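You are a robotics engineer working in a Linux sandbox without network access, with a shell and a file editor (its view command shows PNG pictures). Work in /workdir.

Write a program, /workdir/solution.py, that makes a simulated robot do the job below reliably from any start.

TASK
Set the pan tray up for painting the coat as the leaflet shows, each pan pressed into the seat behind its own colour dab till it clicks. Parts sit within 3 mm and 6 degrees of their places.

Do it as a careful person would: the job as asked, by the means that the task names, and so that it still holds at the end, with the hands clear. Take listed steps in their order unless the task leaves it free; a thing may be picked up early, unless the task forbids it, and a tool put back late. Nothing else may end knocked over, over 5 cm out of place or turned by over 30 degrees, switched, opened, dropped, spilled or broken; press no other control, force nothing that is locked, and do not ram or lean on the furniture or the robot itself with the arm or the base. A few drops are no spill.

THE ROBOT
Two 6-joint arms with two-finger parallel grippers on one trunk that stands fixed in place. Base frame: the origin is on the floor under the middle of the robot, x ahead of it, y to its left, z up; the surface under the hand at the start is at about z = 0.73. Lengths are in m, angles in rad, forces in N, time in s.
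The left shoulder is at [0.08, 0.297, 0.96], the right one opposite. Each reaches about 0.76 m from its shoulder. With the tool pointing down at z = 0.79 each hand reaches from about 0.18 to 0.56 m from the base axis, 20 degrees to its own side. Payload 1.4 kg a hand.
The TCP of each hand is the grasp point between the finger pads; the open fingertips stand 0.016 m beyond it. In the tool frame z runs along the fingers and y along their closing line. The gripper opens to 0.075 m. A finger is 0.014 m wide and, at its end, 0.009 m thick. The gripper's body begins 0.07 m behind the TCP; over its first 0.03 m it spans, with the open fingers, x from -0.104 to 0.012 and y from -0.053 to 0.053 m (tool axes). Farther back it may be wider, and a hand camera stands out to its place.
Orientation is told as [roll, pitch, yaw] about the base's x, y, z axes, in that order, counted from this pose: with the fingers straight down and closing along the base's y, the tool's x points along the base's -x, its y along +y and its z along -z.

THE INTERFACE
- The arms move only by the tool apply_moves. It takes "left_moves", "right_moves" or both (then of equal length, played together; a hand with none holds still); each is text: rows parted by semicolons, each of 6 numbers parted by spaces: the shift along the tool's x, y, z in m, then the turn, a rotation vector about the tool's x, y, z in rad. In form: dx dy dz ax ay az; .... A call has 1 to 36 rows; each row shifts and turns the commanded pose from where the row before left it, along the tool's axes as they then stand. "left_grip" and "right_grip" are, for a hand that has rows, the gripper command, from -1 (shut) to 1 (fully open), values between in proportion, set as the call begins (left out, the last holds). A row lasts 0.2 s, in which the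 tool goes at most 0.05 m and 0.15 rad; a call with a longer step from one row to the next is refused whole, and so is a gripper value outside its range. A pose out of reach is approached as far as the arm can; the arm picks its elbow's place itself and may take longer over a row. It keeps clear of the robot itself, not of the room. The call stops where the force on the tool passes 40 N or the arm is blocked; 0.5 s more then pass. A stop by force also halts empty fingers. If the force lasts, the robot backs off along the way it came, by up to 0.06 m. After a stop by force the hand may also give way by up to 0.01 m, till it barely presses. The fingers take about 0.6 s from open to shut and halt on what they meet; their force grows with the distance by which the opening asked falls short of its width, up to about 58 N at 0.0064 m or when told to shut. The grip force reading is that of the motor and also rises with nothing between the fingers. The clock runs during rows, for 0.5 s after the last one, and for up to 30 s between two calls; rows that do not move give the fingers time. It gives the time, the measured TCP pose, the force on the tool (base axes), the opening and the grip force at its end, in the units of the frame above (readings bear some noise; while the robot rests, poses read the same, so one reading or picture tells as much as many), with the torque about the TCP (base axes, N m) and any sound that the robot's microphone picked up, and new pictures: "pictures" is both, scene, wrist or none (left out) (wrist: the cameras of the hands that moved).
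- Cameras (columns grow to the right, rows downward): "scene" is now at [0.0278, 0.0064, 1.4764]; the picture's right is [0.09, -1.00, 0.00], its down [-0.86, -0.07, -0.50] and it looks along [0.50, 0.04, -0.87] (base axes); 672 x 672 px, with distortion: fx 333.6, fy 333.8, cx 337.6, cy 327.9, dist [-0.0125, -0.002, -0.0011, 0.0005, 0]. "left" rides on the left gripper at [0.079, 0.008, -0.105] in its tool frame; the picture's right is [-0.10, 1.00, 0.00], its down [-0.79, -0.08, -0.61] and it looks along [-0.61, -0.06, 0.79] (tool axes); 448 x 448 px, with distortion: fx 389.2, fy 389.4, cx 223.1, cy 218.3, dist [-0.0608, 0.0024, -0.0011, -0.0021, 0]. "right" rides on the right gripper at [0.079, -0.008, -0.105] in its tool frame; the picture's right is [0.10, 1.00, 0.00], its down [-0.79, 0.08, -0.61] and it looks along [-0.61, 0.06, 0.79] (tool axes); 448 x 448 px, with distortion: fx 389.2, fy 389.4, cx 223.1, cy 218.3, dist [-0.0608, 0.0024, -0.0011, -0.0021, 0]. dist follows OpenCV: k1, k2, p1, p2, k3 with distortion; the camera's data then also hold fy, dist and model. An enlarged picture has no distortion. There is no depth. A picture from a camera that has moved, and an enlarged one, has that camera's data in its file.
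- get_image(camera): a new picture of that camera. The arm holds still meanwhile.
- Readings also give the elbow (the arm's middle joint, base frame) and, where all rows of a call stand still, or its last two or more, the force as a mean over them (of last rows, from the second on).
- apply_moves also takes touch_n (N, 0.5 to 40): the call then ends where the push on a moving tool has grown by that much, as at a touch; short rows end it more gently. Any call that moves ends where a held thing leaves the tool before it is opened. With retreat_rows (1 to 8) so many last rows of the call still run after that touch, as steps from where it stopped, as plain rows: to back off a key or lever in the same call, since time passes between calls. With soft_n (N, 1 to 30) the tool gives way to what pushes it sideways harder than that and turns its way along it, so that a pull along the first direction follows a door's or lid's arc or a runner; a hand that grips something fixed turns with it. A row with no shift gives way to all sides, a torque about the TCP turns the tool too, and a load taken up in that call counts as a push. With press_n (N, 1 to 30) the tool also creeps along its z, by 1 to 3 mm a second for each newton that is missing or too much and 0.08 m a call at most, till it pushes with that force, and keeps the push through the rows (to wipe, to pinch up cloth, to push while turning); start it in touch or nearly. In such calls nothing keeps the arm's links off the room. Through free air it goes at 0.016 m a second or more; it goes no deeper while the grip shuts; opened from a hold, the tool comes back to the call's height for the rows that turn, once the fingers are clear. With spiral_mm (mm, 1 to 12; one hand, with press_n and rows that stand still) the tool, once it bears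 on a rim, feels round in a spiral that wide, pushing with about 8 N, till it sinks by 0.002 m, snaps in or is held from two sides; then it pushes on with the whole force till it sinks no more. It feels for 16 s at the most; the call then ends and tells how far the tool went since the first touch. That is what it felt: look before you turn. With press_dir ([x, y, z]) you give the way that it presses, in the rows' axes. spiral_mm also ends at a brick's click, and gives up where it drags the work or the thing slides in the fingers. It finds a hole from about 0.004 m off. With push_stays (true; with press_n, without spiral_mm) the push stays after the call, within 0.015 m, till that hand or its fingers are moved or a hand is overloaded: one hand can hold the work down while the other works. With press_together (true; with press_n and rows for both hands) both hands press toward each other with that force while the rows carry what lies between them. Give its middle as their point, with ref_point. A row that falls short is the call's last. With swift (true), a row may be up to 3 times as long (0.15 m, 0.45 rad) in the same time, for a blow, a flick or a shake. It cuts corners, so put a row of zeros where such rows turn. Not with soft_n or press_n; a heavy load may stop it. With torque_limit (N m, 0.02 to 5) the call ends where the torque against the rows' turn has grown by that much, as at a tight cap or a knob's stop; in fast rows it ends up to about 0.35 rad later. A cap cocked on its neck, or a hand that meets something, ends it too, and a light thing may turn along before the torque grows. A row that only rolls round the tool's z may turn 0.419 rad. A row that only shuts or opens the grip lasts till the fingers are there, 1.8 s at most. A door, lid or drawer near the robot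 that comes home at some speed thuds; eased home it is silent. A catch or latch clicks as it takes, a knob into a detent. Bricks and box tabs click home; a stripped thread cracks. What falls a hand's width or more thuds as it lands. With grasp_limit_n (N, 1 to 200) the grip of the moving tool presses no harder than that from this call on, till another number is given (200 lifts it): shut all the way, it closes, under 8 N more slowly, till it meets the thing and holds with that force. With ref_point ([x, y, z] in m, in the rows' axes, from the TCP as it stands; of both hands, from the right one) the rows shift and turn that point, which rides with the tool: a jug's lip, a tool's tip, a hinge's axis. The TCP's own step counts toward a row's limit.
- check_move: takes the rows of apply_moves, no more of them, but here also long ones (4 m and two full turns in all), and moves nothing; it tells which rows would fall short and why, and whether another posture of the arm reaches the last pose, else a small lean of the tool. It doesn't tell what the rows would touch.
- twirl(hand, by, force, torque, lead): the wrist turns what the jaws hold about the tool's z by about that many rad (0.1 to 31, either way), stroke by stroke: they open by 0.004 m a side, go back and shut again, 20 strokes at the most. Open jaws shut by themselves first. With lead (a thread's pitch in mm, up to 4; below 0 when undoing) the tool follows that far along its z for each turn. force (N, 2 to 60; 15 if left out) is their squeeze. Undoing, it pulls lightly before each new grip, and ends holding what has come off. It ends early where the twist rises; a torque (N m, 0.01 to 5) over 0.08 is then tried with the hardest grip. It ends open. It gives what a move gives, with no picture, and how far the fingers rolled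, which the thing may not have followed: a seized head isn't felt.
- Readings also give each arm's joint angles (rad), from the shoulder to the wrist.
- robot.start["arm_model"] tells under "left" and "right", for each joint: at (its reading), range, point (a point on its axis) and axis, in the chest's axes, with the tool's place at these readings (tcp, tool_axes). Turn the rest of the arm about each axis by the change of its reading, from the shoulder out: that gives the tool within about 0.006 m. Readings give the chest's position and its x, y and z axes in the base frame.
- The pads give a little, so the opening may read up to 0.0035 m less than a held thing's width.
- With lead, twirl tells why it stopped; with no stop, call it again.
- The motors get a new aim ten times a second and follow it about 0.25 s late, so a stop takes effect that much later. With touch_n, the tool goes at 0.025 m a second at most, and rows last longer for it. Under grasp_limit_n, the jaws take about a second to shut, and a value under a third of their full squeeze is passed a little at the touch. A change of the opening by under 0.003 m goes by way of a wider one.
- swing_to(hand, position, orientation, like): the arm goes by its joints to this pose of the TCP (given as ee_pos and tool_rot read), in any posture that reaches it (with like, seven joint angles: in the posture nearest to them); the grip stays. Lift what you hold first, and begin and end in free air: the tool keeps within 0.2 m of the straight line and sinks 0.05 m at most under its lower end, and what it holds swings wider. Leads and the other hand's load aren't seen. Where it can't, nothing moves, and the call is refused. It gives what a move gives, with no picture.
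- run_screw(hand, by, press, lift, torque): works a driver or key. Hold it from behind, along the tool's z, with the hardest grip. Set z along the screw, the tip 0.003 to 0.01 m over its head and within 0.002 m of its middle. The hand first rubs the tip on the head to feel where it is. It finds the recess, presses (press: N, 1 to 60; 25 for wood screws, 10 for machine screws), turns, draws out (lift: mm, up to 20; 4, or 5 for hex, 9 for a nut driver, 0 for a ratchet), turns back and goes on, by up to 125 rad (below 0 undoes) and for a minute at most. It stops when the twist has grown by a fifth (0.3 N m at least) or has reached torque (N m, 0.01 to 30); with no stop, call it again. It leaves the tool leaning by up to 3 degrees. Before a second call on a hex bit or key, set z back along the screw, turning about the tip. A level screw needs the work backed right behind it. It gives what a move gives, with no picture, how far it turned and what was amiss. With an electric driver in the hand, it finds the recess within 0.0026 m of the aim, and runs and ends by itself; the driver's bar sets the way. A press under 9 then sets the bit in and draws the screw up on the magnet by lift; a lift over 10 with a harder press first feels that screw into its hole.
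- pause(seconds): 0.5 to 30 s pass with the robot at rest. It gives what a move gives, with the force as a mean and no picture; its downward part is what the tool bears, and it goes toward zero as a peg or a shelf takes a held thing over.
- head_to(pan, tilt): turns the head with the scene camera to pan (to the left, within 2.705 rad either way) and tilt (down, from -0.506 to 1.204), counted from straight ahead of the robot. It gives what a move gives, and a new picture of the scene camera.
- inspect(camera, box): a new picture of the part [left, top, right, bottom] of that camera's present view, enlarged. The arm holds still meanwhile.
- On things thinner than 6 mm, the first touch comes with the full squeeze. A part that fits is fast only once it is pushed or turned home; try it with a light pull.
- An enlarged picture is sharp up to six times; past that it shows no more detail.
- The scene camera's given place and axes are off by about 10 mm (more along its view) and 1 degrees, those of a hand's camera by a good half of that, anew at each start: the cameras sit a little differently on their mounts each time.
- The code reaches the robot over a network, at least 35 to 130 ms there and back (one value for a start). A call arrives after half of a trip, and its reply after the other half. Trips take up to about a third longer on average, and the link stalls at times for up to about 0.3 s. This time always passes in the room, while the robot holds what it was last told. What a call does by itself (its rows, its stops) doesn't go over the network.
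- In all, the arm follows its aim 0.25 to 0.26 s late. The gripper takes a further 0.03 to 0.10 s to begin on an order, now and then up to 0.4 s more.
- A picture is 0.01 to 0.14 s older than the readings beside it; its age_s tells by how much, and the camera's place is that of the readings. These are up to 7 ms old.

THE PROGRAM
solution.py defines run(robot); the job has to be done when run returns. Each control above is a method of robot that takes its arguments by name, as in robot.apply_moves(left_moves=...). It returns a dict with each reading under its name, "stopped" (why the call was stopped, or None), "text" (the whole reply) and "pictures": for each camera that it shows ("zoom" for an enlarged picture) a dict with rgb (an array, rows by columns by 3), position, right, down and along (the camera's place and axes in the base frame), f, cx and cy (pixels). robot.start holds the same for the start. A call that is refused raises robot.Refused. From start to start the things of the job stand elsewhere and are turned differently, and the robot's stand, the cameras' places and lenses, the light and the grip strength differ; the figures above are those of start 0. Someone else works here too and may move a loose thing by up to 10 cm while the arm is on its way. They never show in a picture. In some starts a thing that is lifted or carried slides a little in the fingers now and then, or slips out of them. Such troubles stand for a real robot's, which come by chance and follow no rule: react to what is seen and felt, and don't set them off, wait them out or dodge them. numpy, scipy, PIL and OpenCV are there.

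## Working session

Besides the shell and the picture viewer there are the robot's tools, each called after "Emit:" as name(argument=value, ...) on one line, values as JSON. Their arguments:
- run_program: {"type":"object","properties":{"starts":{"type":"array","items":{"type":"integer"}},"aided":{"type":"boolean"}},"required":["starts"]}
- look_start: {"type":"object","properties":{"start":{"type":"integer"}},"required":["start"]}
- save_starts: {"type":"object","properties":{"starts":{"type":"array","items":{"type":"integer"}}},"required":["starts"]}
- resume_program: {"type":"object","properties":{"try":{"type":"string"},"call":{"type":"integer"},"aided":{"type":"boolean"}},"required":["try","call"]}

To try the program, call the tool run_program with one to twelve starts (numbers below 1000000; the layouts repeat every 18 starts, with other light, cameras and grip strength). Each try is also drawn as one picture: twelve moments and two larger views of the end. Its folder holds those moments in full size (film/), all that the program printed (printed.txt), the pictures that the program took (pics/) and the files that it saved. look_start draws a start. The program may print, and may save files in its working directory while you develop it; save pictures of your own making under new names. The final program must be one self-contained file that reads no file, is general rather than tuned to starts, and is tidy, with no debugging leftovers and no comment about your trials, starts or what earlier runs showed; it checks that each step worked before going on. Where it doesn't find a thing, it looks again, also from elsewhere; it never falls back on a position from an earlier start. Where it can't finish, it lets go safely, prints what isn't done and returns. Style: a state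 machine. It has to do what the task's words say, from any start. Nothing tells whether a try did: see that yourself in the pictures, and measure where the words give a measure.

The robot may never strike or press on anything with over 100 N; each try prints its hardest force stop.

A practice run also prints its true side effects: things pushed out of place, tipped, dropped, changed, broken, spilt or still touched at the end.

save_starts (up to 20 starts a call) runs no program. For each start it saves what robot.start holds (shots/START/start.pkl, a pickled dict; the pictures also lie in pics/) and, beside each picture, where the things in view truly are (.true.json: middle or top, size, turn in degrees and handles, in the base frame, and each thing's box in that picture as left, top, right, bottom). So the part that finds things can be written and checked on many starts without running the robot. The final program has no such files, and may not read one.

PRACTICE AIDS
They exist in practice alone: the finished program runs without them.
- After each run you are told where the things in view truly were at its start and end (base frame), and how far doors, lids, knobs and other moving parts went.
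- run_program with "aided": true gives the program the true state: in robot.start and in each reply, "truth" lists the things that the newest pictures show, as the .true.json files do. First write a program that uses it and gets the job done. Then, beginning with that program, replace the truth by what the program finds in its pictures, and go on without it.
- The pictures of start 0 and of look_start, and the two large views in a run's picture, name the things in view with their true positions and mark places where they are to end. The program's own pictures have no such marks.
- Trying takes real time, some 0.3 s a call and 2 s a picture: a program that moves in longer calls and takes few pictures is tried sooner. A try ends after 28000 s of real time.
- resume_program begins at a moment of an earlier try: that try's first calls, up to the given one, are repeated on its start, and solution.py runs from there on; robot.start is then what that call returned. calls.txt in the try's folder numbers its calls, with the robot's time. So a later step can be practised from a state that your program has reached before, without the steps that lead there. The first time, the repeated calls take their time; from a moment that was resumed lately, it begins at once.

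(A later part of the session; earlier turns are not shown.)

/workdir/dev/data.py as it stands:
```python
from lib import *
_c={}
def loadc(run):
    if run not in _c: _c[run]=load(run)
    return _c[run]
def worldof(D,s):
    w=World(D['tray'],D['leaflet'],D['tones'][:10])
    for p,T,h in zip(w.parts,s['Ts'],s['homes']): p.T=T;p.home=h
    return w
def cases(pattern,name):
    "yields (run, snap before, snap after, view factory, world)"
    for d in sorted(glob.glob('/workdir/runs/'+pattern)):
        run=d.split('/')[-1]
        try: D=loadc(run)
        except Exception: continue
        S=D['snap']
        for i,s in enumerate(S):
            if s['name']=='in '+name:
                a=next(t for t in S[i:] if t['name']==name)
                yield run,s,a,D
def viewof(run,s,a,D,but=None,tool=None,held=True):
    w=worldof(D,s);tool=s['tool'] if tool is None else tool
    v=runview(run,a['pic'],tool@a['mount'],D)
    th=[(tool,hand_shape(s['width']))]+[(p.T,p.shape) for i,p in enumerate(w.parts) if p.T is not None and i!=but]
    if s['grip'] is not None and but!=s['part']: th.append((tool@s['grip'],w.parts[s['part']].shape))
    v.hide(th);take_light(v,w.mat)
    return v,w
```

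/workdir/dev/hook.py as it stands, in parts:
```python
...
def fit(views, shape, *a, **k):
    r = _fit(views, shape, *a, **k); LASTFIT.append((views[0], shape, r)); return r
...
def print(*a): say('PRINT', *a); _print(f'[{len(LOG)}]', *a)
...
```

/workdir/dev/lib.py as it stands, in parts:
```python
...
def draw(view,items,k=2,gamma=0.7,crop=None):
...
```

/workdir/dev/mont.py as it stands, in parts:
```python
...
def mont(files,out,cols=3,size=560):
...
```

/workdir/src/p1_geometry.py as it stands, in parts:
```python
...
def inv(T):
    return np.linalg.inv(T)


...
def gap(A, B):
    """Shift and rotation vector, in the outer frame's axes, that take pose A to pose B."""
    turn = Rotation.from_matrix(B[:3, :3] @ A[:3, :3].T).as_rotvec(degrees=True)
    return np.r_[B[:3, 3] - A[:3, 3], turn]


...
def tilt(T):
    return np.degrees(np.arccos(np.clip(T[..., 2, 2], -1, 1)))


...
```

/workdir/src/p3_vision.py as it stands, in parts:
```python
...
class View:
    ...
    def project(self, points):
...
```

Emit:
run_program(starts=[0,6,8,16])

```text
start 0: the program ran to its end; ended at 2659 s after 1794 calls; force stops 0; side effects: none; picture: runs/015_start0/film.png
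truly, at the start (base frame, m): steel dipper middle [0.466, -0.22, 0.753], turned 25.0 degrees; mixing dish middle [0.535, -0.164, 0.747], turned -10.0 degrees; black brush rest middle [0.279, -0.041, 0.75], turned -45.0 degrees; blue sable brush middle [0.326, -0.222, 0.751], turned -180.0 degrees; yellow sable brush middle [0.386, -0.222, 0.751], turned -180.0 degrees; olive green pan middle [0.32, 0.335, 0.745], turned -90.0 degrees; ultramarine blue pan middle [0.32, 0.277, 0.745], turned -90.0 degrees; lemon yellow pan middle [0.32, 0.219, 0.745], turned -90.0 degrees; crimson red pan middle [0.395, 0.335, 0.745], turned -90.0 degrees; chestnut orange pan middle [0.395, 0.277, 0.745], turned -90.0 degrees; rose pink pan middle [0.395, 0.219, 0.745], turned -90.0 degrees; white pan middle [0.47, 0.335, 0.745], turned -90.0 degrees; black pan middle [0.47, 0.277, 0.745], turned -90.0 degrees; violet pan middle [0.463, 0.201, 0.745], turned -112.0 degrees; umber brown pan middle [0.545, 0.335, 0.745], turned -90.0 degrees; pan tray middle [0.45, 0.03, 0.755], turned -90.0 degrees
truly, at the end (base frame, m): steel dipper middle [0.755, -0.284, 0.745], turned -111.0 degrees; steel dipper middle [0.459, -0.068, 0.764], turned 60.0 degrees; mixing dish middle [0.392, -0.068, 0.758], turned -155.0 degrees; black brush rest middle [0.387, 0.083, 0.761], turned -90.0 degrees; blue sable brush middle [0.401, 0.056, 0.77], turned -179.0 degrees; yellow sable brush middle [0.373, 0.054, 0.77], turned -1.0 degrees; olive green pan middle [0.455, 0.064, 0.756], turned 89.0 degrees; ultramarine blue pan middle [0.455, 0.101, 0.756], turned -90.0 degrees; lemon yellow pan middle [0.519, 0.101, 0.756], turned -90.0 degrees; crimson red pan middle [0.519, 0.027, 0.756], turned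 -90.0 degrees; chestnut orange pan middle [0.519, 0.064, 0.756], turned -90.0 degrees; rose pink pan middle [0.519, -0.01, 0.756], turned -91.0 degrees; white pan middle [0.519, 0.138, 0.757], turned 90.0 degrees; black pan middle [0.455, -0.01, 0.756], turned -90.0 degrees; violet pan middle [0.455, 0.139, 0.756], turned -90.0 degrees; umber brown pan middle [0.455, 0.027, 0.756], turned -90.0 degrees
[280] pan 3 of the back row: it does not go into its seat
[747] pan 2 of the front row: it does not go into its seat
[1037] pan 4 of the front row: it does not go into its seat
[1117] back dipper: it seems to have been moved
[1140] back dipper: the hand's camera does not make out the tray
[1174] back dipper: the hand's camera does not make out the tray
[1211] back dipper: the hand's camera does not make out the tray
[1245] back dipper: the hand's camera does not make out the tray
[1281] back dipper: the hand's camera does not make out the tray
[1316] back dipper: the hand's camera does not make out the tray
[1352] back dipper: the hand's camera does not make out the tray
[1386] back dipper: the hand's camera does not make out the tray
[1440] back dipper: the hand's camera does not make out the tray
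[1534] front dipper: it does not sit in its seat
[1563] front dipper: it does not sit in its seat
[1594] front dipper: it does not sit in its seat
[1758] yellow brush: it does not sit in its seat
[1794] Not done: back dipper is not in its place.
real 3130 calls 1794 sim None

start 6: the program ran to its end; ended at 1348 s after 946 calls; force stops 0; side effects: none; picture: runs/015_start6/film.png
truly, at the start (base frame, m): steel dipper middle [0.327, -0.02, 0.753], turned 159.0 degrees; steel dipper middle [0.607, -0.123, 0.753], turned 18.0 degrees; mixing dish middle [0.309, -0.178, 0.745], turned 150.0 degrees; blue sable brush middle [0.376, -0.172, 0.751], turned -180.0 degrees; yellow sable brush middle [0.436, -0.172, 0.751], turned -180.0 degrees; olive green pan middle [0.37, 0.385, 0.745], turned -90.0 degrees; ultramarine blue pan middle [0.37, 0.327, 0.745], turned -90.0 degrees; lemon yellow pan middle [0.37, 0.269, 0.745], turned -90.0 degrees; crimson red pan middle [0.445, 0.385, 0.745], turned -90.0 degrees; chestnut orange pan middle [0.445, 0.327, 0.745], turned -90.0 degrees; rose pink pan middle [0.445, 0.269, 0.745], turned -90.0 degrees; white pan middle [0.52, 0.385, 0.745], turned -90.0 degrees; black pan middle [0.533, 0.34, 0.745], turned 92.0 degrees; violet pan middle [0.53, 0.255, 0.745], turned 43.0 degrees; umber brown pan middle [0.6, 0.365, 0.745], turned 120.0 degrees; pan tray work mat middle [0.49, 0.08, 0.742], turned -90.0 degrees
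truly, at the end (base frame, m): steel dipper middle [0.327, -0.02, 0.753], turned 159.0 degrees; steel dipper middle [0.607, -0.123, 0.753], turned 18.0 degrees; mixing dish middle [0.306, -0.178, 0.744], turned 149.0 degrees; black brush rest middle [0.592, -0.235, 0.75], turned 50.0 degrees; blue sable brush middle [0.376, -0.172, 0.751], turned -180.0 degrees; yellow sable brush middle [0.436, -0.172, 0.751], turned -180.0 degrees; olive green pan middle [0.504, 0.114, 0.756], turned 90.0 degrees; ultramarine blue pan middle [0.504, 0.151, 0.756], turned 90.0 degrees; lemon yellow pan middle [0.568, 0.151, 0.756], turned -90.0 degrees; crimson red pan middle [0.568, 0.077, 0.756], turned 90.0 degrees; chestnut orange pan middle [0.568, 0.114, 0.756], turned -90.0 degrees; rose pink pan middle [0.568, 0.04, 0.756], turned -90.0 degrees; white pan middle [0.568, 0.188, 0.756], turned -90.0 degrees; black pan middle [0.515, 0.386, 0.745], turned 102.0 degrees; violet pan middle [0.504, 0.188, 0.756], turned 90.0 degrees; umber brown pan middle [0.533, 0.352, 0.745], turned 132.0 degrees
es not go into its seat
[668] pan 4 of the front row: it does not go into its seat
[672] pan 4 of the front row: the left hand does not get to its aim
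[676] pan 4 of the front row: the left hand does not get to its aim
[680] pan 4 of the front row: the left hand does not get to its aim
[684] pan 4 of the front row: the left hand does not get to its aim
[688] pan 4 of the front row: the left hand does not get to its aim
[710] pan 4 of the front row: the left hand does not get to its aim
[833] pan 4 of the front row: the left hand does not get to its aim
[837] pan 4 of the front row: the left hand does not get to its aim
[842] pan 4 of the front row: the left hand does not get to its aim
[847] pan 4 of the front row: the left hand does not get to its aim
[851] pan 4 of the front row: the left hand does not get to its aim
[855] pan 4 of the front row: the left hand does not get to its aim
[859] pan 4 of the front row: the left hand does not get to its aim
[864] pan 4 of the front row: the left hand does not get to its aim
[868] pan 4 of the front row: the left hand does not get to its aim
[872] pan 4 of the front row: the left hand does not get to its aim
[877] pan 4 of the front row: the left hand does not get to its aim
[882] pan 4 of the front row: the left hand does not get to its aim
[887] pan 4 of the front row: the left hand does not get to its aim
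[892] pan 4 of the front row: the left hand does not get to its aim
[897] pan 4 of the front row: the left hand does not get to its aim
[902] pan 4 of the front row: the left hand does not get to its aim
[907] pan 4 of the front row: the left hand does not get to its aim
[911] pan 4 of the front row: the left hand does not get to its aim
[915] pan 4 of the front row: the left hand does not get to its aim
[920] pan 4 of the front row: the left hand does not get to its aim
[924] pan 4 of the front row: the left hand does not get to its aim
[929] pan 4 of the front row: the left hand does not get to its aim
[934] pan 4 of the front row: the left hand does not get to its aim
[946] Not done: pan 4 of the front row is not in its place.
[946] Not done: pan 5 of the front row is not in its place.
[946] Not done: back dipper is not in its place.
[946] Not done: front dipper is not in its place.
[946] Not done: mixing dish is not in its place.
[946] Not done: brush rest is not in its place.
[946] Not done: blue brush is not in its place.
[946] Not done: yellow brush is not in its place.
real 1860 calls 946 sim 1347.6

start 8: the program ran to its end; ended at 1299 s after 877 calls; force stops 0; side effects: none; picture: runs/015_start8/film.png
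truly, at the start (base frame, m): steel dipper middle [0.538, -0.38, 0.75], turned -131.0 degrees; steel dipper middle [0.293, -0.107, 0.753], turned 134.0 degrees; mixing dish middle [0.276, -0.194, 0.747], turned -170.0 degrees; black brush rest middle [0.453, -0.267, 0.75], turned 48.0 degrees; blue sable brush middle [0.326, -0.272, 0.751], turned 180.0 degrees; yellow sable brush middle [0.386, -0.272, 0.751], turned 180.0 degrees; olive green pan middle [0.32, 0.285, 0.745], turned -90.0 degrees; ultramarine blue pan middle [0.34, 0.239, 0.745], turned -22.0 degrees; lemon yellow pan middle [0.32, 0.169, 0.745], turned -90.0 degrees; crimson red pan middle [0.395, 0.285, 0.745], turned -90.0 degrees; chestnut orange pan middle [0.395, 0.227, 0.745], turned -90.0 degrees; rose pink pan middle [0.395, 0.169, 0.745], turned -90.0 degrees; white pan middle [0.453, 0.285, 0.745], turned -120.0 degrees; black pan middle [0.47, 0.227, 0.745], turned -90.0 degrees; violet pan middle [0.457, 0.163, 0.745], turned -40.0 degrees; umber brown pan middle [0.545, 0.285, 0.745], turned -90.0 degrees
truly, at the end (base frame, m): steel dipper middle [0.518, -0.117, 0.764], turned 75.0 degrees; steel dipper middle [0.459, -0.117, 0.764], turned -169.0 degrees; mixing dish middle [0.391, -0.118, 0.758], turned -99.0 degrees; black brush rest middle [0.386, 0.033, 0.761], turned 90.0 degrees; blue sable brush middle [0.4, 0.005, 0.77], turned -179.0 degrees; yellow sable brush middle [0.372, 0.003, 0.77], turned -179.0 degrees; olive green pan middle [0.454, 0.014, 0.757], turned 90.0 degrees; ultramarine blue pan middle [0.454, 0.051, 0.756], turned -90.0 degrees; lemon yellow pan middle [0.518, 0.052, 0.756], turned -90.0 degrees; crimson red pan middle [0.518, -0.022, 0.756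], turned -90.0 degrees; chestnut orange pan middle [0.518, 0.015, 0.756], turned -90.0 degrees; rose pink pan middle [0.518, -0.059, 0.756], turned -90.0 degrees; white pan middle [0.518, 0.089, 0.756], turned -90.0 degrees; black pan middle [0.454, -0.06, 0.756], turned -90.0 degrees; violet pan middle [0.454, 0.088, 0.756], turned -90.0 degrees; umber brown pan middle [0.454, -0.023, 0.756], turned -90.0 degrees
[66] pan 2 of the back row: the left hand does not get to its aim
[470] pan 3 of the front row: it does not go into its seat
[838] yellow brush: it does not sit in its seat
real 1840 calls 877 sim None

start 16: the program ran to its end; ended at 1365 s after 969 calls; force stops 0; side effects: none; picture: runs/015_start16/film.png
truly, at the start (base frame, m): steel dipper middle [0.383, -0.444, 0.745], turned -27.0 degrees; mixing dish middle [0.265, -0.057, 0.746], turned -23.0 degrees; black brush rest middle [0.552, -0.455, 0.742], turned -148.0 degrees; blue sable brush middle [0.326, -0.272, 0.751], turned 180.0 degrees; yellow sable brush middle [0.386, -0.272, 0.751], turned 180.0 degrees; olive green pan middle [0.32, 0.285, 0.745], turned -90.0 degrees; ultramarine blue pan middle [0.32, 0.227, 0.745], turned -90.0 degrees; lemon yellow pan middle [0.32, 0.169, 0.745], turned -90.0 degrees; crimson red pan middle [0.395, 0.285, 0.745], turned -90.0 degrees; chestnut orange pan middle [0.412, 0.223, 0.745], turned -159.0 degrees; rose pink pan middle [0.395, 0.169, 0.745], turned -90.0 degrees; white pan middle [0.47, 0.285, 0.745], turned -90.0 degrees; black pan middle [0.482, 0.223, 0.745], turned -167.0 degrees; violet pan middle [0.47, 0.169, 0.745], turned -90.0 degrees; umber brown pan middle [0.545, 0.285, 0.745], turned -90.0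 degrees; pan tray middle [0.45, -0.02, 0.755], turned -90.0 degrees
truly, at the end (base frame, m): steel dipper middle [0.519, -0.118, 0.764], turned -78.0 degrees; steel dipper middle [0.459, -0.118, 0.764], turned 31.0 degrees; mixing dish middle [0.391, -0.118, 0.758], turned 108.0 degrees; black brush rest middle [0.387, 0.033, 0.761], turned -90.0 degrees; blue sable brush middle [0.4, 0.004, 0.77], turned -180.0 degrees; yellow sable brush middle [0.373, 0.004, 0.77], turned -180.0 degrees; olive green pan middle [0.455, 0.014, 0.756], turned -90.0 degrees; ultramarine blue pan middle [0.455, 0.051, 0.756], turned -90.0 degrees; lemon yellow pan middle [0.519, 0.051, 0.756], turned -90.0 degrees; crimson red pan middle [0.518, -0.023, 0.756], turned -90.0 degrees; chestnut orange pan middle [0.519, 0.014, 0.756], turned -90.0 degrees; rose pink pan middle [0.519, -0.06, 0.757], turned -90.0 degrees; white pan middle [0.519, 0.088, 0.756], turned -90.0 degrees; black pan middle [0.454, -0.06, 0.756], turned -90.0 degrees; violet pan middle [0.455, 0.088, 0.756], turned -90.0 degrees; umber brown pan middle [0.454, -0.023, 0.756], turned 90.0 degrees
[310] pan 5 of the back row: it does not go into its seat
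[645] pan 3 of the front row: it does not go into its seat
real 1879 calls 969 sim None
```

```bash
cd /workdir/runs; for s in 0 6 8 16; do echo "--- $s"; grep -E "==|pressed|PRINT" 015_start$s/trace.txt | awk '/==/{if(l)print l" offers:"n; l=$0; n=0; next} /pressed/{n++; next} {if($0!~/get to its aim/)print "    "$0}' | cut -c1-170 | sed 's/ of the / /; s/ t[0-9.]*\]/]/' | head -48; done
```

```text
--- 0
[10] == pan 1 back row at [472. 336. 745.] tilt 0: left c3.5 w34/48 lean 0 slack 38,23  offers:2
[54] == pan 2 back row at [324. 219. 745.] tilt 0: left c4.3 w34/48 lean 10 slack 38,26  offers:1
    [280] PRINT pan 3 back row: it does not go into its seat
[82] == pan 3 back row at [398. 277. 745.] tilt 0: left c6.7 w34/48 lean 20 slack 28,30  offers:8
[300] == pan 3 back row at [399. 281. 745.] tilt 0: left c6.7 w24/38 lean 20 slack 43,50  offers:1
[325] == pan 4 back row at [398. 335. 745.] tilt 0: left c6.9 w24/38 lean 20 slack 43,32  offers:4
[406] == pan 5 back row at [399. 219. 745.] tilt 1: left c10.8 w24/38 lean 20 slack 45,11  offers:4
[487] == pan 1 front row at [467. 203. 745.] tilt 0: left c2.7 w24/38 lean 0 slack 37,34  offers:2
    [747] PRINT pan 2 front row: it does not go into its seat
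[531] == pan 2 front row at [324. 276. 745.] tilt 0: left c3.2 w34/48 lean 0 slack 38,35  offers:8
[770] == pan 2 front row at [325. 282. 745.] tilt 0: left c3.8 w24/38 lean 0 slack 47,31  offers:1
[794] == pan 3 front row at [325. 336. 745.] tilt 0: left c3.3 w34/48 lean 0 slack 39,30  offers:1
    [1037] PRINT pan 4 front row: it does not go into its seat
[819] == pan 4 front row at [547. 337. 745.] tilt 0: left c4.1 w34/48 lean 0 slack 31,20  offers:8
[1063] == pan 4 front row at [551. 331. 745.] tilt 0: left c4.1 w34/48 lean 0 slack 30,20  offers:1
[1087] == pan 5 front row at [473. 278. 745.] tilt 1: left c4.5 w34/48 lean 9 slack 33,24  offers:1
    [1117] PRINT back dipper: it seems to have been moved
[1115] == back dipper at [ 716. -293.  745.] tilt 0: right c17.0 w38/52 lean 40 slack 7,73  offers:0
    [1140] PRINT back dipper: the hand's camera does not make out the tray
[1122] == back dipper at [ 716. -293.  745.] tilt 0: right c20.0 w38/52 lean 40 slack 7,73  offers:0
    [1174] PRINT back dipper: the hand's camera does not make out the tray
[1162] == back dipper at [ 719. -292.  745.] tilt 0: right c23.1 w38/52 lean 40 slack 2,73  offers:0
    [1211] PRINT back dipper: the hand's camera does not make out the tray
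[1197] == back dipper at [ 722. -293.  745.] tilt 0: right c26.3 w38/52 lean 40 slack -0,73  offers:0
    [1245] PRINT back dipper: the hand's camera does not make out the tray
[1233] == back dipper at [ 725. -291.  745.] tilt 0: right c27.8 w38/52 lean 50 slack 7,62  offers:0
    [1281] PRINT back dipper: the hand's camera does not make out the tray
[1266] == back dipper at [ 732. -287.  745.] tilt 0: right c28.8 w38/52 lean 50 slack 22,61  offers:0
    [1316] PRINT back dipper: the hand's camera does not make out the tray
[1304] == back dipper at [ 741. -285.  745.] tilt 0: right c32.0 w38/52 lean 50 slack 12,61  offers:0
    [1352] PRINT back dipper: the hand's camera does not make out the tray
[1341] == back dipper at [ 745. -283.  745.] tilt 0: right c29.4 w38/52 lean 50 slack 12,61  offers:0
    [1386] PRINT back dipper: the hand's camera does not make out the tray
[1373] == back dipper at [ 749. -283.  745.] tilt 0: right c35.9 w38/52 lean 50 slack 4,61  offers:0
    [1440] PRINT back dipper: the hand's camera does not make out the tray
[1408] == back dipper at [ 757. -282.  745.] tilt 0: right c42.0 w38/52 lean 50 slack 4,61  offers:1
    [1534] PRINT front dipper: it does not sit in its seat
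[1463] == front dipper at [ 475. -217.  753.] tilt 1: right c1.2 w38/52 lean 1 slack 43,32  offers:3
    [1563] PRINT front dipper: it does not sit in its seat
[1534] == front dipper at [466. -67. 767.] tilt 1: right c1.3 w38/52 lean 1 slack 32,32  offers:1
    [1594] PRINT front dipper: it does not sit in its seat
[1563] == front dipper at [466. -67. 767.] tilt 1: right c1.3 w38/52 lean 1 slack 32,32  offers:1
[1594] == front dipper at [466. -67. 767.] tilt 1: right c1.3 w38/52 lean 1 slack 32,32  offers:1
[1622] == mixing dish at [ 544. -161.  747.] tilt 1: right c3.1 w52/66 lean 1 slack 18,43  offers:1
[1656] == brush rest at [287. -41. 750.] tilt 1: left c1.1 w8/22 lean 1 slack 22,41  offers:1
[1689] == blue brush at [ 335. -220.  751.] tilt 0: right c2.5 w10/24 lean 0 slack 45,28  offers:1
    [1758] PRINT yellow brush: it does not sit in its seat
[1725] == yellow brush at [ 395. -220.  751.] tilt 1: right c2.5 w10/24 lean 1 slack 48,36  offers:1
--- 6
[10] == pan 1 back row at [511. 385. 745.] tilt 0: left c6.1 w24/38 lean 20 slack 66,54  offers:1
[37] == pan 2 back row at [361. 266. 745.] tilt 0: left c6.9 w24/38 lean 20 slack 34,50  offers:1
[64] == pan 3 back row at [435. 327. 745.] tilt 0: left c7.4 w24/38 lean 20 slack 53,37  offers:2
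[114] == pan 4 back row at [435. 383. 745.] tilt 0: left c10.6 w34/48 lean 30 slack 36,15  offers:2
[160] == pan 5 back row at [436. 267. 745.] tilt 0: left c11.8 w24/38 lean 30 slack 41,44  offers:1
[193] == pan 1 front row at [522. 255. 745.] tilt 0: left c3.5 w24/38 lean 10 slack 44,47  offers:1
    [445] PRINT pan 2 front row: it does not go into its seat
[220] == pan 2 front row at [361. 324. 745.] tilt 0: left c3.3 w34/48 lean 0 slack 37,32  offers:8
[470] == pan 2 front row at [362. 330. 745.] tilt 0: left c3.3 w34/48 lean 0 slack 41,32  offers:1
[496] == pan 3 front row at [360. 382. 745.] tilt 0: left c4.0 w34/48 lean 0 slack 49,28  offers:1
    [668] PRINT pan 4 front row: it does not go into its seat
[526] == pan 4 front row at [590. 366. 745.] tilt 0: left c7.0 w24/38 lean 20 slack 40,55  offers:8
[702] == pan 4 front row at [596. 370. 745.] tilt 0: left c14.1 w34/48 lean 10 slack 11,8  offers:0
    [946] PRINT Not done: pan 4 front row is not in its place.
    [946] PRINT Not done: pan 5 front row is not in its place.
    [946] PRINT Not done: back dipper is not in its place.
    [946] PRINT Not done: front dipper is not in its place.
    [946] PRINT Not done: mixing dish is not in its place.
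    [946] PRINT Not done: brush rest is not in its place.
    [946] PRINT Not done: blue brush is not in its place.
    [946] PRINT Not done: yellow brush is not in its place.
--- 8
[10] == pan 1 back row at [452. 286. 745.] tilt 0: left c4.5 w24/38 lean 10 slack 58,28  offers:1
[53] == pan 2 back row at [318. 171. 745.] tilt 0: left c6.8 w24/38 lean 20 slack 31,50  offers:0
[86] == pan 2 back row at [319. 171. 745.] tilt 0: left c6.8 w34/48 lean 20 slack 37,32  offers:1
[111] == pan 3 back row at [393. 229. 745.] tilt 1: left c7.1 w24/38 lean 20 slack 43,32  offers:1
[139] == pan 4 back row at [394. 288. 745.] tilt 1: left c11.8 w24/38 lean 31 slack 29,47  offers:1
[167] == pan 5 back row at [393. 171. 745.] tilt 0: right c11.7 w34/48 lean 30 slack 28,46  offers:1
[196] == pan 1 front row at [456. 166. 745.] tilt 1: left c2.8 w24/38 lean 1 slack 43,31  offers:1
[227] == pan 2 front row at [339. 241. 745.] tilt 0: left c3.3 w34/48 lean 0 slack 52,30  offers:1
    [470] PRINT pan 3 front row: it does not go into its seat
[255] == pan 3 front row at [320. 287. 745.] tilt 1: left c4.1 w34/48 lean 9 slack 35,36  offers:8
[494] == pan 3 front row at [320. 294. 745.] tilt 0: left c4.1 w34/48 lean 10 slack 30,36  offers:4
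[584] == pan 4 front row at [546. 287. 745.] tilt 1: left c5.3 w34/48 lean 9 slack 32,24  offers:1
[607] == pan 5 front row at [463. 280. 745.] tilt 0: left c7.0 w24/38 lean 20 slack 60,34  offers:1
[637] == back dipper at [ 532. -377.  750.] tilt 22: right c2.3 w38/52 lean 12 slack 25,29  offers:1
[670] == front dipper at [ 290. -103.  753.] tilt 1: right c1.2 w38/52 lean 1 slack 56,38  offers:1
[701] == mixing dish at [ 272. -189.  747.] tilt 1: right c3.0 w52/66 lean 1 slack 40,48  offers:1
[735] == brush rest at [ 449. -263.  750.] tilt 1: right c1.1 w8/22 lean 1 slack 45,27  offers:1
[769] == blue brush at [ 321. -267.  751.] tilt 0: right c2.3 w10/24 lean 0 slack 38,29  offers:1
    [838] PRINT yellow brush: it does not sit in its seat
[804] == yellow brush at [ 381. -267.  751.] tilt 1: right c2.2 w10/24 lean 1 slack 42,33  offers:1
--- 16
[10] == pan 1 back row at [463. 277. 745.] tilt 0: left c4.8 w24/38 lean 10 slack 57,30  offers:1
[34] == pan 2 back row at [311. 161. 745.] tilt 0: left c7.1 w34/48 lean 20 slack 36,34  offers:2
[91] == pan 3 back row at [402. 215. 745.] tilt 0: left c7.7 w24/38 lean 20 slack 52,32  offers:1
[115] == pan 4 back row at [386. 277. 745.] tilt 0: left c11.8 w24/38 lean 30 slack 28,46  offers:1
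    [310] PRINT pan 5 back row: it does not go into its seat
[142] == pan 5 back row at [386. 161. 745.] tilt 0: right c11.6 w34/48 lean 30 slack 39,47  offers:8
[335] == pan 5 back row at [385. 156. 745.] tilt 0: right c13.3 w24/38 lean 30 slack 21,70  offers:1
[363] == pan 1 front row at [460. 161. 745.] tilt 0: left c2.9 w24/38 lean 0 slack 37,31  offers:1
[389] == pan 2 front row at [311. 219. 745.] tilt 0: left c3.4 w34/48 lean 0 slack 40,30  offers:1
    [645] PRINT pan 3 front row: it does not go into its seat
[419] == pan 3 front row at [312. 278. 745.] tilt 0: left c4.2 w34/48 lean 10 slack 32,36  offers:8
[667] == pan 3 front row at [312. 286. 745.] tilt 0: left c4.5 w24/38 lean 10 slack 32,39  offers:1
[692] == pan 4 front row at [538. 278. 745.] tilt 0: left c6.8 w34/48 lean 20 slack 23,45  offers:1
[722] == pan 5 front row at [473. 215. 745.] tilt 1: left c7.7 w24/38 lean 19 slack 52,31  offers:1
[748] == back dipper at [ 484. -223.  753.] tilt 1: right c1.4 w38/52 lean 1 slack 43,26  offers:1
[778] == front dipper at [ 372. -449.  745.] tilt 1: right c1.2 w38/52 lean 1 slack 54,40  offers:1
[811] == mixing dish at [253. -64. 746.] tilt 18: right c5.0 w52/66 lean 2 slack 55,43  offers:1
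[846] == brush rest at [ 541. -461.  742.] tilt 1: right c2.1 w8/22 lean 10 slack 25,43  offers:2
[899] == blue brush at [ 315. -277.  751.] tilt 0: right c2.3 w10/24 lean 0 slack 35,32  offers:1
```

```bash
cd /workdir/runs; tr() { awk -v a=$2 -v b=$3 '{n=substr($1,2)+0} n>=a && n<=b' 015_start$1/trace.txt | sed 's/ t[0-9.]*\]/]/' | cut -c1-150; }; tr 0 531 620; echo; tr 0 819 880; echo; tr 6 220 275
```

```text
[531]   bearing 0.93 d [-0.9  0.4  0.1  0.3  0.3  0.1] 
[531]   check 0.89 off [ 0.2 -0.4 -1.1 -0.4  3.4 -1. ] home True
[531] == pan 2 of the front row at [324. 276. 745.] tilt 0: left c3.2 w34/48 lean 0 slack 38,35 
[533]   spot 0.88 d [ 0.9 -1.2  5.4  3.7  0.1 -0. ] err [  1.9 -15.2   2.9   3.9  -1.1   2.1]
[536]   spot 0.88 d [ 0.3  0.9 -3.2 -0.5 -0.1  0. ] err [ 1.7 -9.7 -0.5  2.4 -1.2  2.1]
[541]   feel 0.83 w 32.8 grip-plan [-4.6  0.2  5.1 -0.1 -2.5  0.1]
[543]   feel 0.75 w 32.8 grip-plan [-4.6  0.2  5.2  0.  -2.3 -0.1]
[543]   bearing 0.86 d [ 0.5 -2.   0.8 -0.1  0.2  0.1] off [ 0.5 -3.2 24.4 -0.4 -0.1  0.2]
[546]   feel 0.79 w 32.8 grip-plan [-4.7  0.3  5.3 -0.1 -2.5 -0.1]
[546]   bearing 0.83 d [-0.   0.1 -0.4 -0.   0.1 -0.1] off [ 0.3 -0.3  8.   0.  -0.1 -0.1]
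[562]   sink 16 miss [ 1.  -0.2 -6. ] lead [ -5.4   2.5 -22. ] Fz 9.1
[563]   feel 0.78 w 32.8 grip-plan [-5.   0.3  5.6 -0.1 -2.7 -0.3]
[563]   bearing 0.80 d [-0.6 -0.9  1.8  0.4 -0.5 -0.1] off [ 0.7 -1.1 -4.5  0.3 -0.8  0.1]
[567]   sink 4 miss [ 0.  -0.1 -0.5] lead [ -5.4   2.7 -33.5] Fz 13.5
[569]   pressed: clicked False offers 1
[570]   feel 0.80 w 32.8 grip-plan [-5.1  0.3  5.8 -0.1 -2.7 -0.3]
[570]   bearing 0.83 d [-0.4 -0.1 -1.7 -0.3  0.4  0.2] off [ 1.5 -1.4 -3.6  0.4 -0.7  0.1]
[573]   feel 0.81 w 32.8 grip-plan [-5.1  0.3  5.8 -0.2 -2.5 -0.3]
[573]   bearing 0.83 d [ 0.8 -0.  -0.1 -0.1  0.  -0.1] off [ 0.9 -0.6  9.3  0.3 -0.1 -0.4]
[591]   sink 18 miss [ 0.9 -0.2 -6.1] lead [ -4.3   2.2 -21.9] Fz 8.2
[592]   feel 0.79 w 32.8 grip-plan [-5.2  0.3  6.  -0.1 -2.7 -0.4]
[592]   bearing 0.84 d [-0.2  0.4  0.9 -0.  -0.1  0. ] off [ 0.8  0.1 -5.3 -0.1 -0.3  0.4]
[596]   sink 4 miss [-0.  -0.3 -0.7] lead [ -4.3   3.  -33.2] Fz 11.4
[598]   pressed: clicked False offers 2
[599]   feel 0.81 w 32.8 grip-plan [-5.2  0.4  6.  -0.1 -2.6 -0.5]
[599]   bearing 0.83 d [-0.1  0.  -0.8  0.2 -0.2  0. ] off [ 0.7  0.4 -2.   0.9 -0.5  0.2]
[601]   feel 0.81 w 32.8 grip-plan [-5.1  0.4  6.  -0.2 -2.4 -0.4]
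[601]   bearing 0.83 d [-0.2 -0.4 -0.3 -0.   0.1 -0.1] off [ 0.5 -0.5  5.6  0.4 -0.4  0. ]
[617]   sink 16 miss [ 0.6 -0.6 -6.5] lead [ -4.3   2.2 -22.3] Fz 7.9
[618]   feel 0.79 w 32.8 grip-plan [-5.2  0.3  6.  -0.2 -2.5 -0.5]
[618]   bearing 0.83 d [ 0.5  0.8  0.9 -0.2  0.1  0.1] off [ 1.1 -1.4 -5.6 -0.3 -0.1  0.3]

[819]   bearing 0.88 d [-0.7 -1.3 -0.7  0.  -0.1 -0.2] 
[819]   check 0.95 off [-0.  -0.1 -0.5 -0.8 -0.1 -0.4] home True
[819] == pan 4 of the front row at [547. 337. 745.] tilt 0: left c4.1 w34/48 lean 0 slack 31,20 
[822]   spot 0.90 d [-1.   1.1  5.8 -4.  -0.2 -0. ] err [-6.7 19.5  2.7 -4.9 -2.5  2.2]
[825]   spot 0.82 d [ 0.8  1.4 -4.1  0.4  0.1 -0. ] err [-5.5 18.9 -1.2 -4.2 -2.4  2.2]
[830]   feel 0.92 w 32.8 grip-plan [-4.3  0.2  5.1  0.1  4.1 -0.2]
[833]   feel 0.78 w 32.8 grip-plan [-4.4  0.2  5.2  0.1  4.  -0.2]
[833]   bearing 0.86 d [ 0.2  1.1  0.3 -0.2  0.2 -0. ] off [ 2.7  2.  23.4 -0.3 -0.8  0.3]
[837]   feel 0.77 w 32.8 grip-plan [-4.5  0.6  5.3  0.3  3.9 -0.3]
[837]   bearing 0.86 d [ 0.5 -0.1 -0.1 -0.  -0.2  0. ] off [ 2.1 -0.2  8.6 -0.2 -0.3  0.1]
[852]   sink 15 miss [ 0.6 -0.3 -4. ] lead [ -1.4   0.5 -20.7] Fz 7.8
[853]   feel 0.82 w 32.8 grip-plan [-4.7  0.3  5.6  0.4  3.8 -0.4]
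[853]   bearing 0.87 d [-0.6 -0.7  0.9  0.2 -0.1  0. ] off [-0.2 -1.1 -3.3  0.1 -0.1  0.2]
[857]   sink 4 miss [ 0.5 -0.6 -0.4] lead [ -2.7   1.4 -32.3] Fz 11.8
[859]   pressed: clicked False offers 1
[860]   feel 0.71 w 32.8 grip-plan [-4.6  0.3  5.6  0.3  3.8 -0.4]
[860]   bearing 0.88 d [-1.2 -0.6 -1.5  0.   0.2 -0.1] off [ 1.4 -1.9  0.5  0.4 -0.  -0. ]
[863]   feel 0.82 w 32.8 grip-plan [-4.6  0.6  5.5  0.4  3.9 -0.4]
[863]   bearing 0.88 d [ 0.4 -0.1 -0.  -0.2 -0.  -0.1] off [ 0.2 -1.   7.8  0.   0.3 -0.2]

[220]   bearing 0.92 d [ 0.6 -1.  -2.4  0.  -0.6  0.2] 
[220]   check 0.93 off [ 0.6 -0.5 -1.4 -0.   1.9 -0.3] home True
[220] == pan 2 of the front row at [361. 324. 745.] tilt 0: left c3.3 w34/48 lean 0 slack 37,32 
[222]   spot 0.92 d [ 1.2 -0.7 -0.   0.6 -0.2 -0. ] err [-16.5  -2.6   2.6  -0.1  -3.5   2.4]
[225]   spot 0.92 d [ 0.   0.3 -0.   0.2  0.  -0. ] err [-16.4  -2.8   2.4   0.1  -3.5   2.4]
[229]   feel 0.90 w 32.4 grip-plan [-4.6  0.6  5.5 -0.  -5.8  0.1]
[231]   feel 0.73 w 32.4 grip-plan [-4.6  0.7  5.6 -0.1 -6.   0.2]
[231]   bearing 0.87 d [ 1.7 -0.4 -2.3 -0.8  0.6  0.1] off [ 8.9 -3.9 22.6 -1.7 -0.6  0.1]
[237]   feel 0.86 w 32.4 grip-plan [-4.8  0.8  5.8 -0.  -6.3  0.1]
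[237]   bearing 0.86 d [ 0.7  0.3 -0.2 -0.3  0.2  0.2] off [-0.5  0.2  5.6 -0.5  0.3  0.1]
[256]   sink 19 miss [ 0.5 -0.2 -5. ] lead [ -0.9  -1.3 -21.5] Fz 8.3
[257]   feel 0.79 w 32.4 grip-plan [-4.8  0.8  5.8  0.  -6.1 -0.1]
[257]   bearing 0.85 d [-0.5 -1.5  1.3  0.6 -0.6 -0.2] off [ 0.3 -1.4 -3.8  1.  -0.9 -0. ]
[261]   sink 4 miss [ 0.2  0.3 -0.6] lead [ -1.3  -2.1 -32.9] Fz 11.3
[263]   pressed: clicked False offers 1
[264]   feel 0.77 w 32.4 grip-plan [-4.8  0.9  5.9 -0.1 -5.8  0. ]
[264]   bearing 0.86 d [ 1.2  0.1 -1.3 -0.8  0.4  0.1] off [ 0.9 -1.3 -3.9  1.5 -1.9 -0.5]
[267]   feel 0.82 w 32.4 grip-plan [-4.9  0.8  6.  -0.1 -5.9 -0.1]
[267]   bearing 0.86 d [-1.8 -1.2 -0.1  0.6 -0.1 -0.2] off [-2.7 -1.2 10.6  0.3  0.2 -0. ]
[271]   feel 0.84 w 32.4 grip-plan [-5.   0.8  6.1 -0.2 -6.1 -0.1]
[271]   bearing 0.86 d [ 0.3  0.7  0.  -0.3  0.3  0. ] off [-0.8  0.9  8.5 -0.3  0.3  0.2]
```

```bash
cd /workdir/dev; cat > t14.py <<'E'
from data import *
ims=[]
for run,s,a,D in cases('015*','feel'):
    if (run[9:],a['pic']) in (('0',541),('0',830),('6',229),('0',780)) or (run[9:]=='0' and 770<a['pic']<786 and len(ims)<6):
        k=s['part'];v,w=viewof(run,s,a,D,but=k);p=w.parts[k];held=s['tool']@s['grip']
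        T,sup,_=fit([v],p.look,held,(.7,.7,.7,1,1,1));T2=s['tool']@a['grip']
        c=(*v.project(held[:3,3]),70);print(run,a['pic'],sup,gap(s['grip'],inv(s['tool'])@T))
        ims+=[draw(v,[(p.look,held)],k=5,crop=c),draw(v,[(p.look,T2)],k=5,crop=c)]
mont(ims[:8],'/tmp/a.png',4,500)
E
OMP_NUM_THREADS=1 python3 t14.py
```

```text
015_start0 541 0.4918091515081051 [ 0.01 -0.24  0.36 -0.18 -0.21  0.09]
015_start0 779 0.6850320018770678 [-0.5  -0.3   0.24 -0.01  1.64 -0.68]
015_start0 781 0.6617984556634651 [-0.29  0.03 -0.41 -0.   -0.33 -0.01]
015_start0 830 0.4793096300939356 [-0.13 -0.22  0.23  0.07  0.24 -0.3 ]
015_start6 229 0.5708294202727232 [-0.44 -0.1   0.46 -0.09  1.61 -0.02]
```

View /tmp/a.png

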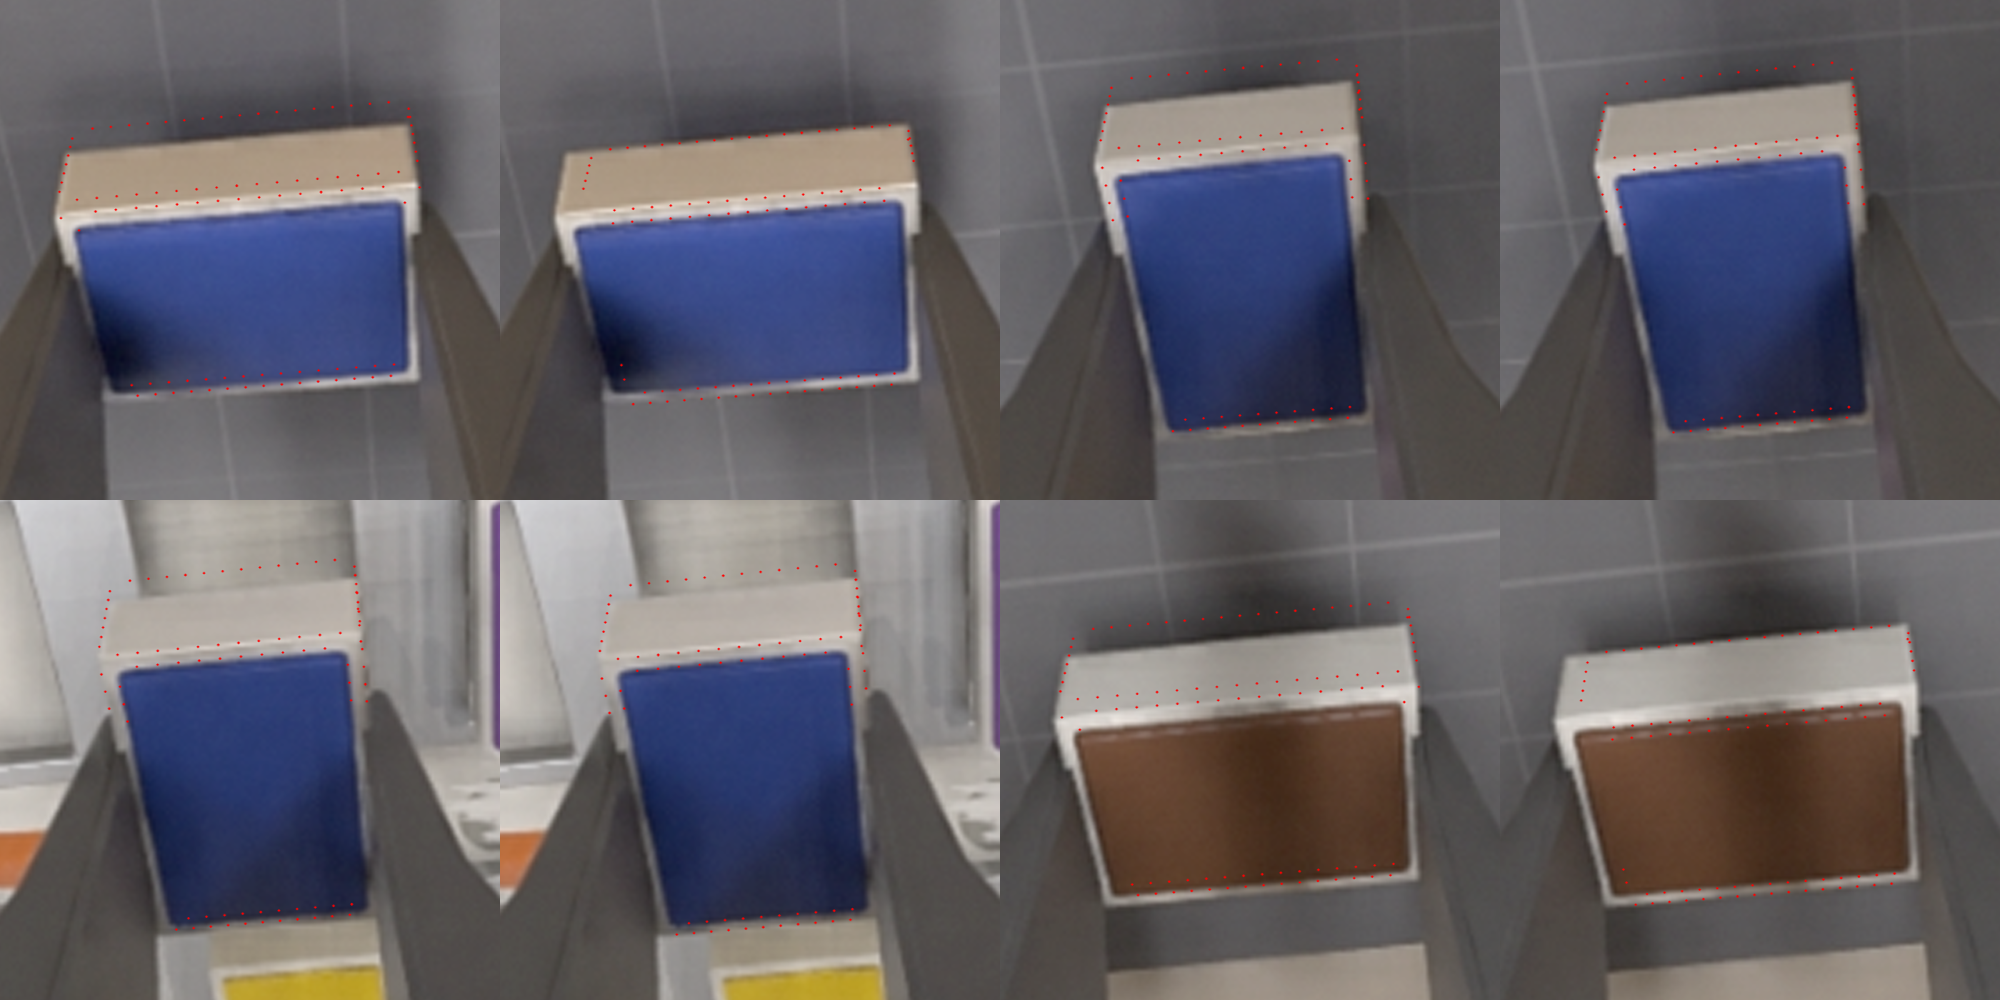

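```bash
cd /workdir/dev; cat calib.py; cat > t14.py <<'E'
from data import *
ims=[]
for run,s,a,D in cases('015*','spot'):
    k=s['part']
    if k<10 and a['Ts'][k] is not None and (180-tilt(s['tool'])>25 and s['tool'][2,3]<785 or k==0 and s['tool'][2,3]<780 and run[-1] in '08'):
        v,w=viewof(run,a,a,D,but=k);p=w.parts[k];c=(*v.project(p.T[:3,3]),65)
        ims+=[draw(v,[(p.look,p.T)],k=5,crop=c)]
mont(ims[:8],'/tmp/a.png',4,500)
E
OMP_NUM_THREADS=1 python3 t14.py
```

```text
from data import *
def score(v,shape,T,spread,prior):
    T,sup,_=fit([v],shape,T,spread,prior,reaches=(3,2,1.5,1.5))
    pts,px,n=v.outline(shape,T);off,sure=v.edges_near(px,n,1.5)
    return T,np.mean(sure*np.exp(-off**2/(2*.5**2))),sup
def tune(make,params,steps,items,rounds=3):
    def ev(p):
        sh=make(**p);r=[score(v,sh,T,sp,T) for v,T,sp in items];return np.mean([x[1] for x in r]),np.mean([x[2] for x in r]),[x[0] for x in r]
    best=ev(params);print('start',params,round(best[0],3),round(best[1],3),flush=True)
    for rd in range(rounds):
        for k,st in steps.items():
            for sg in (1,-1):
                moved_=False
                while True:
                    p=dict(params);p[k]=round(p[k]+sg*st/(1+rd),3);r=ev(p)
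                    if r[0]>best[0]+0.0005: best,params,moved_=r,p,True
                    else: break
                if moved_: break
        print(params,round(best[0],3),round(best[1],3),flush=True)
    return params,best[2]
```

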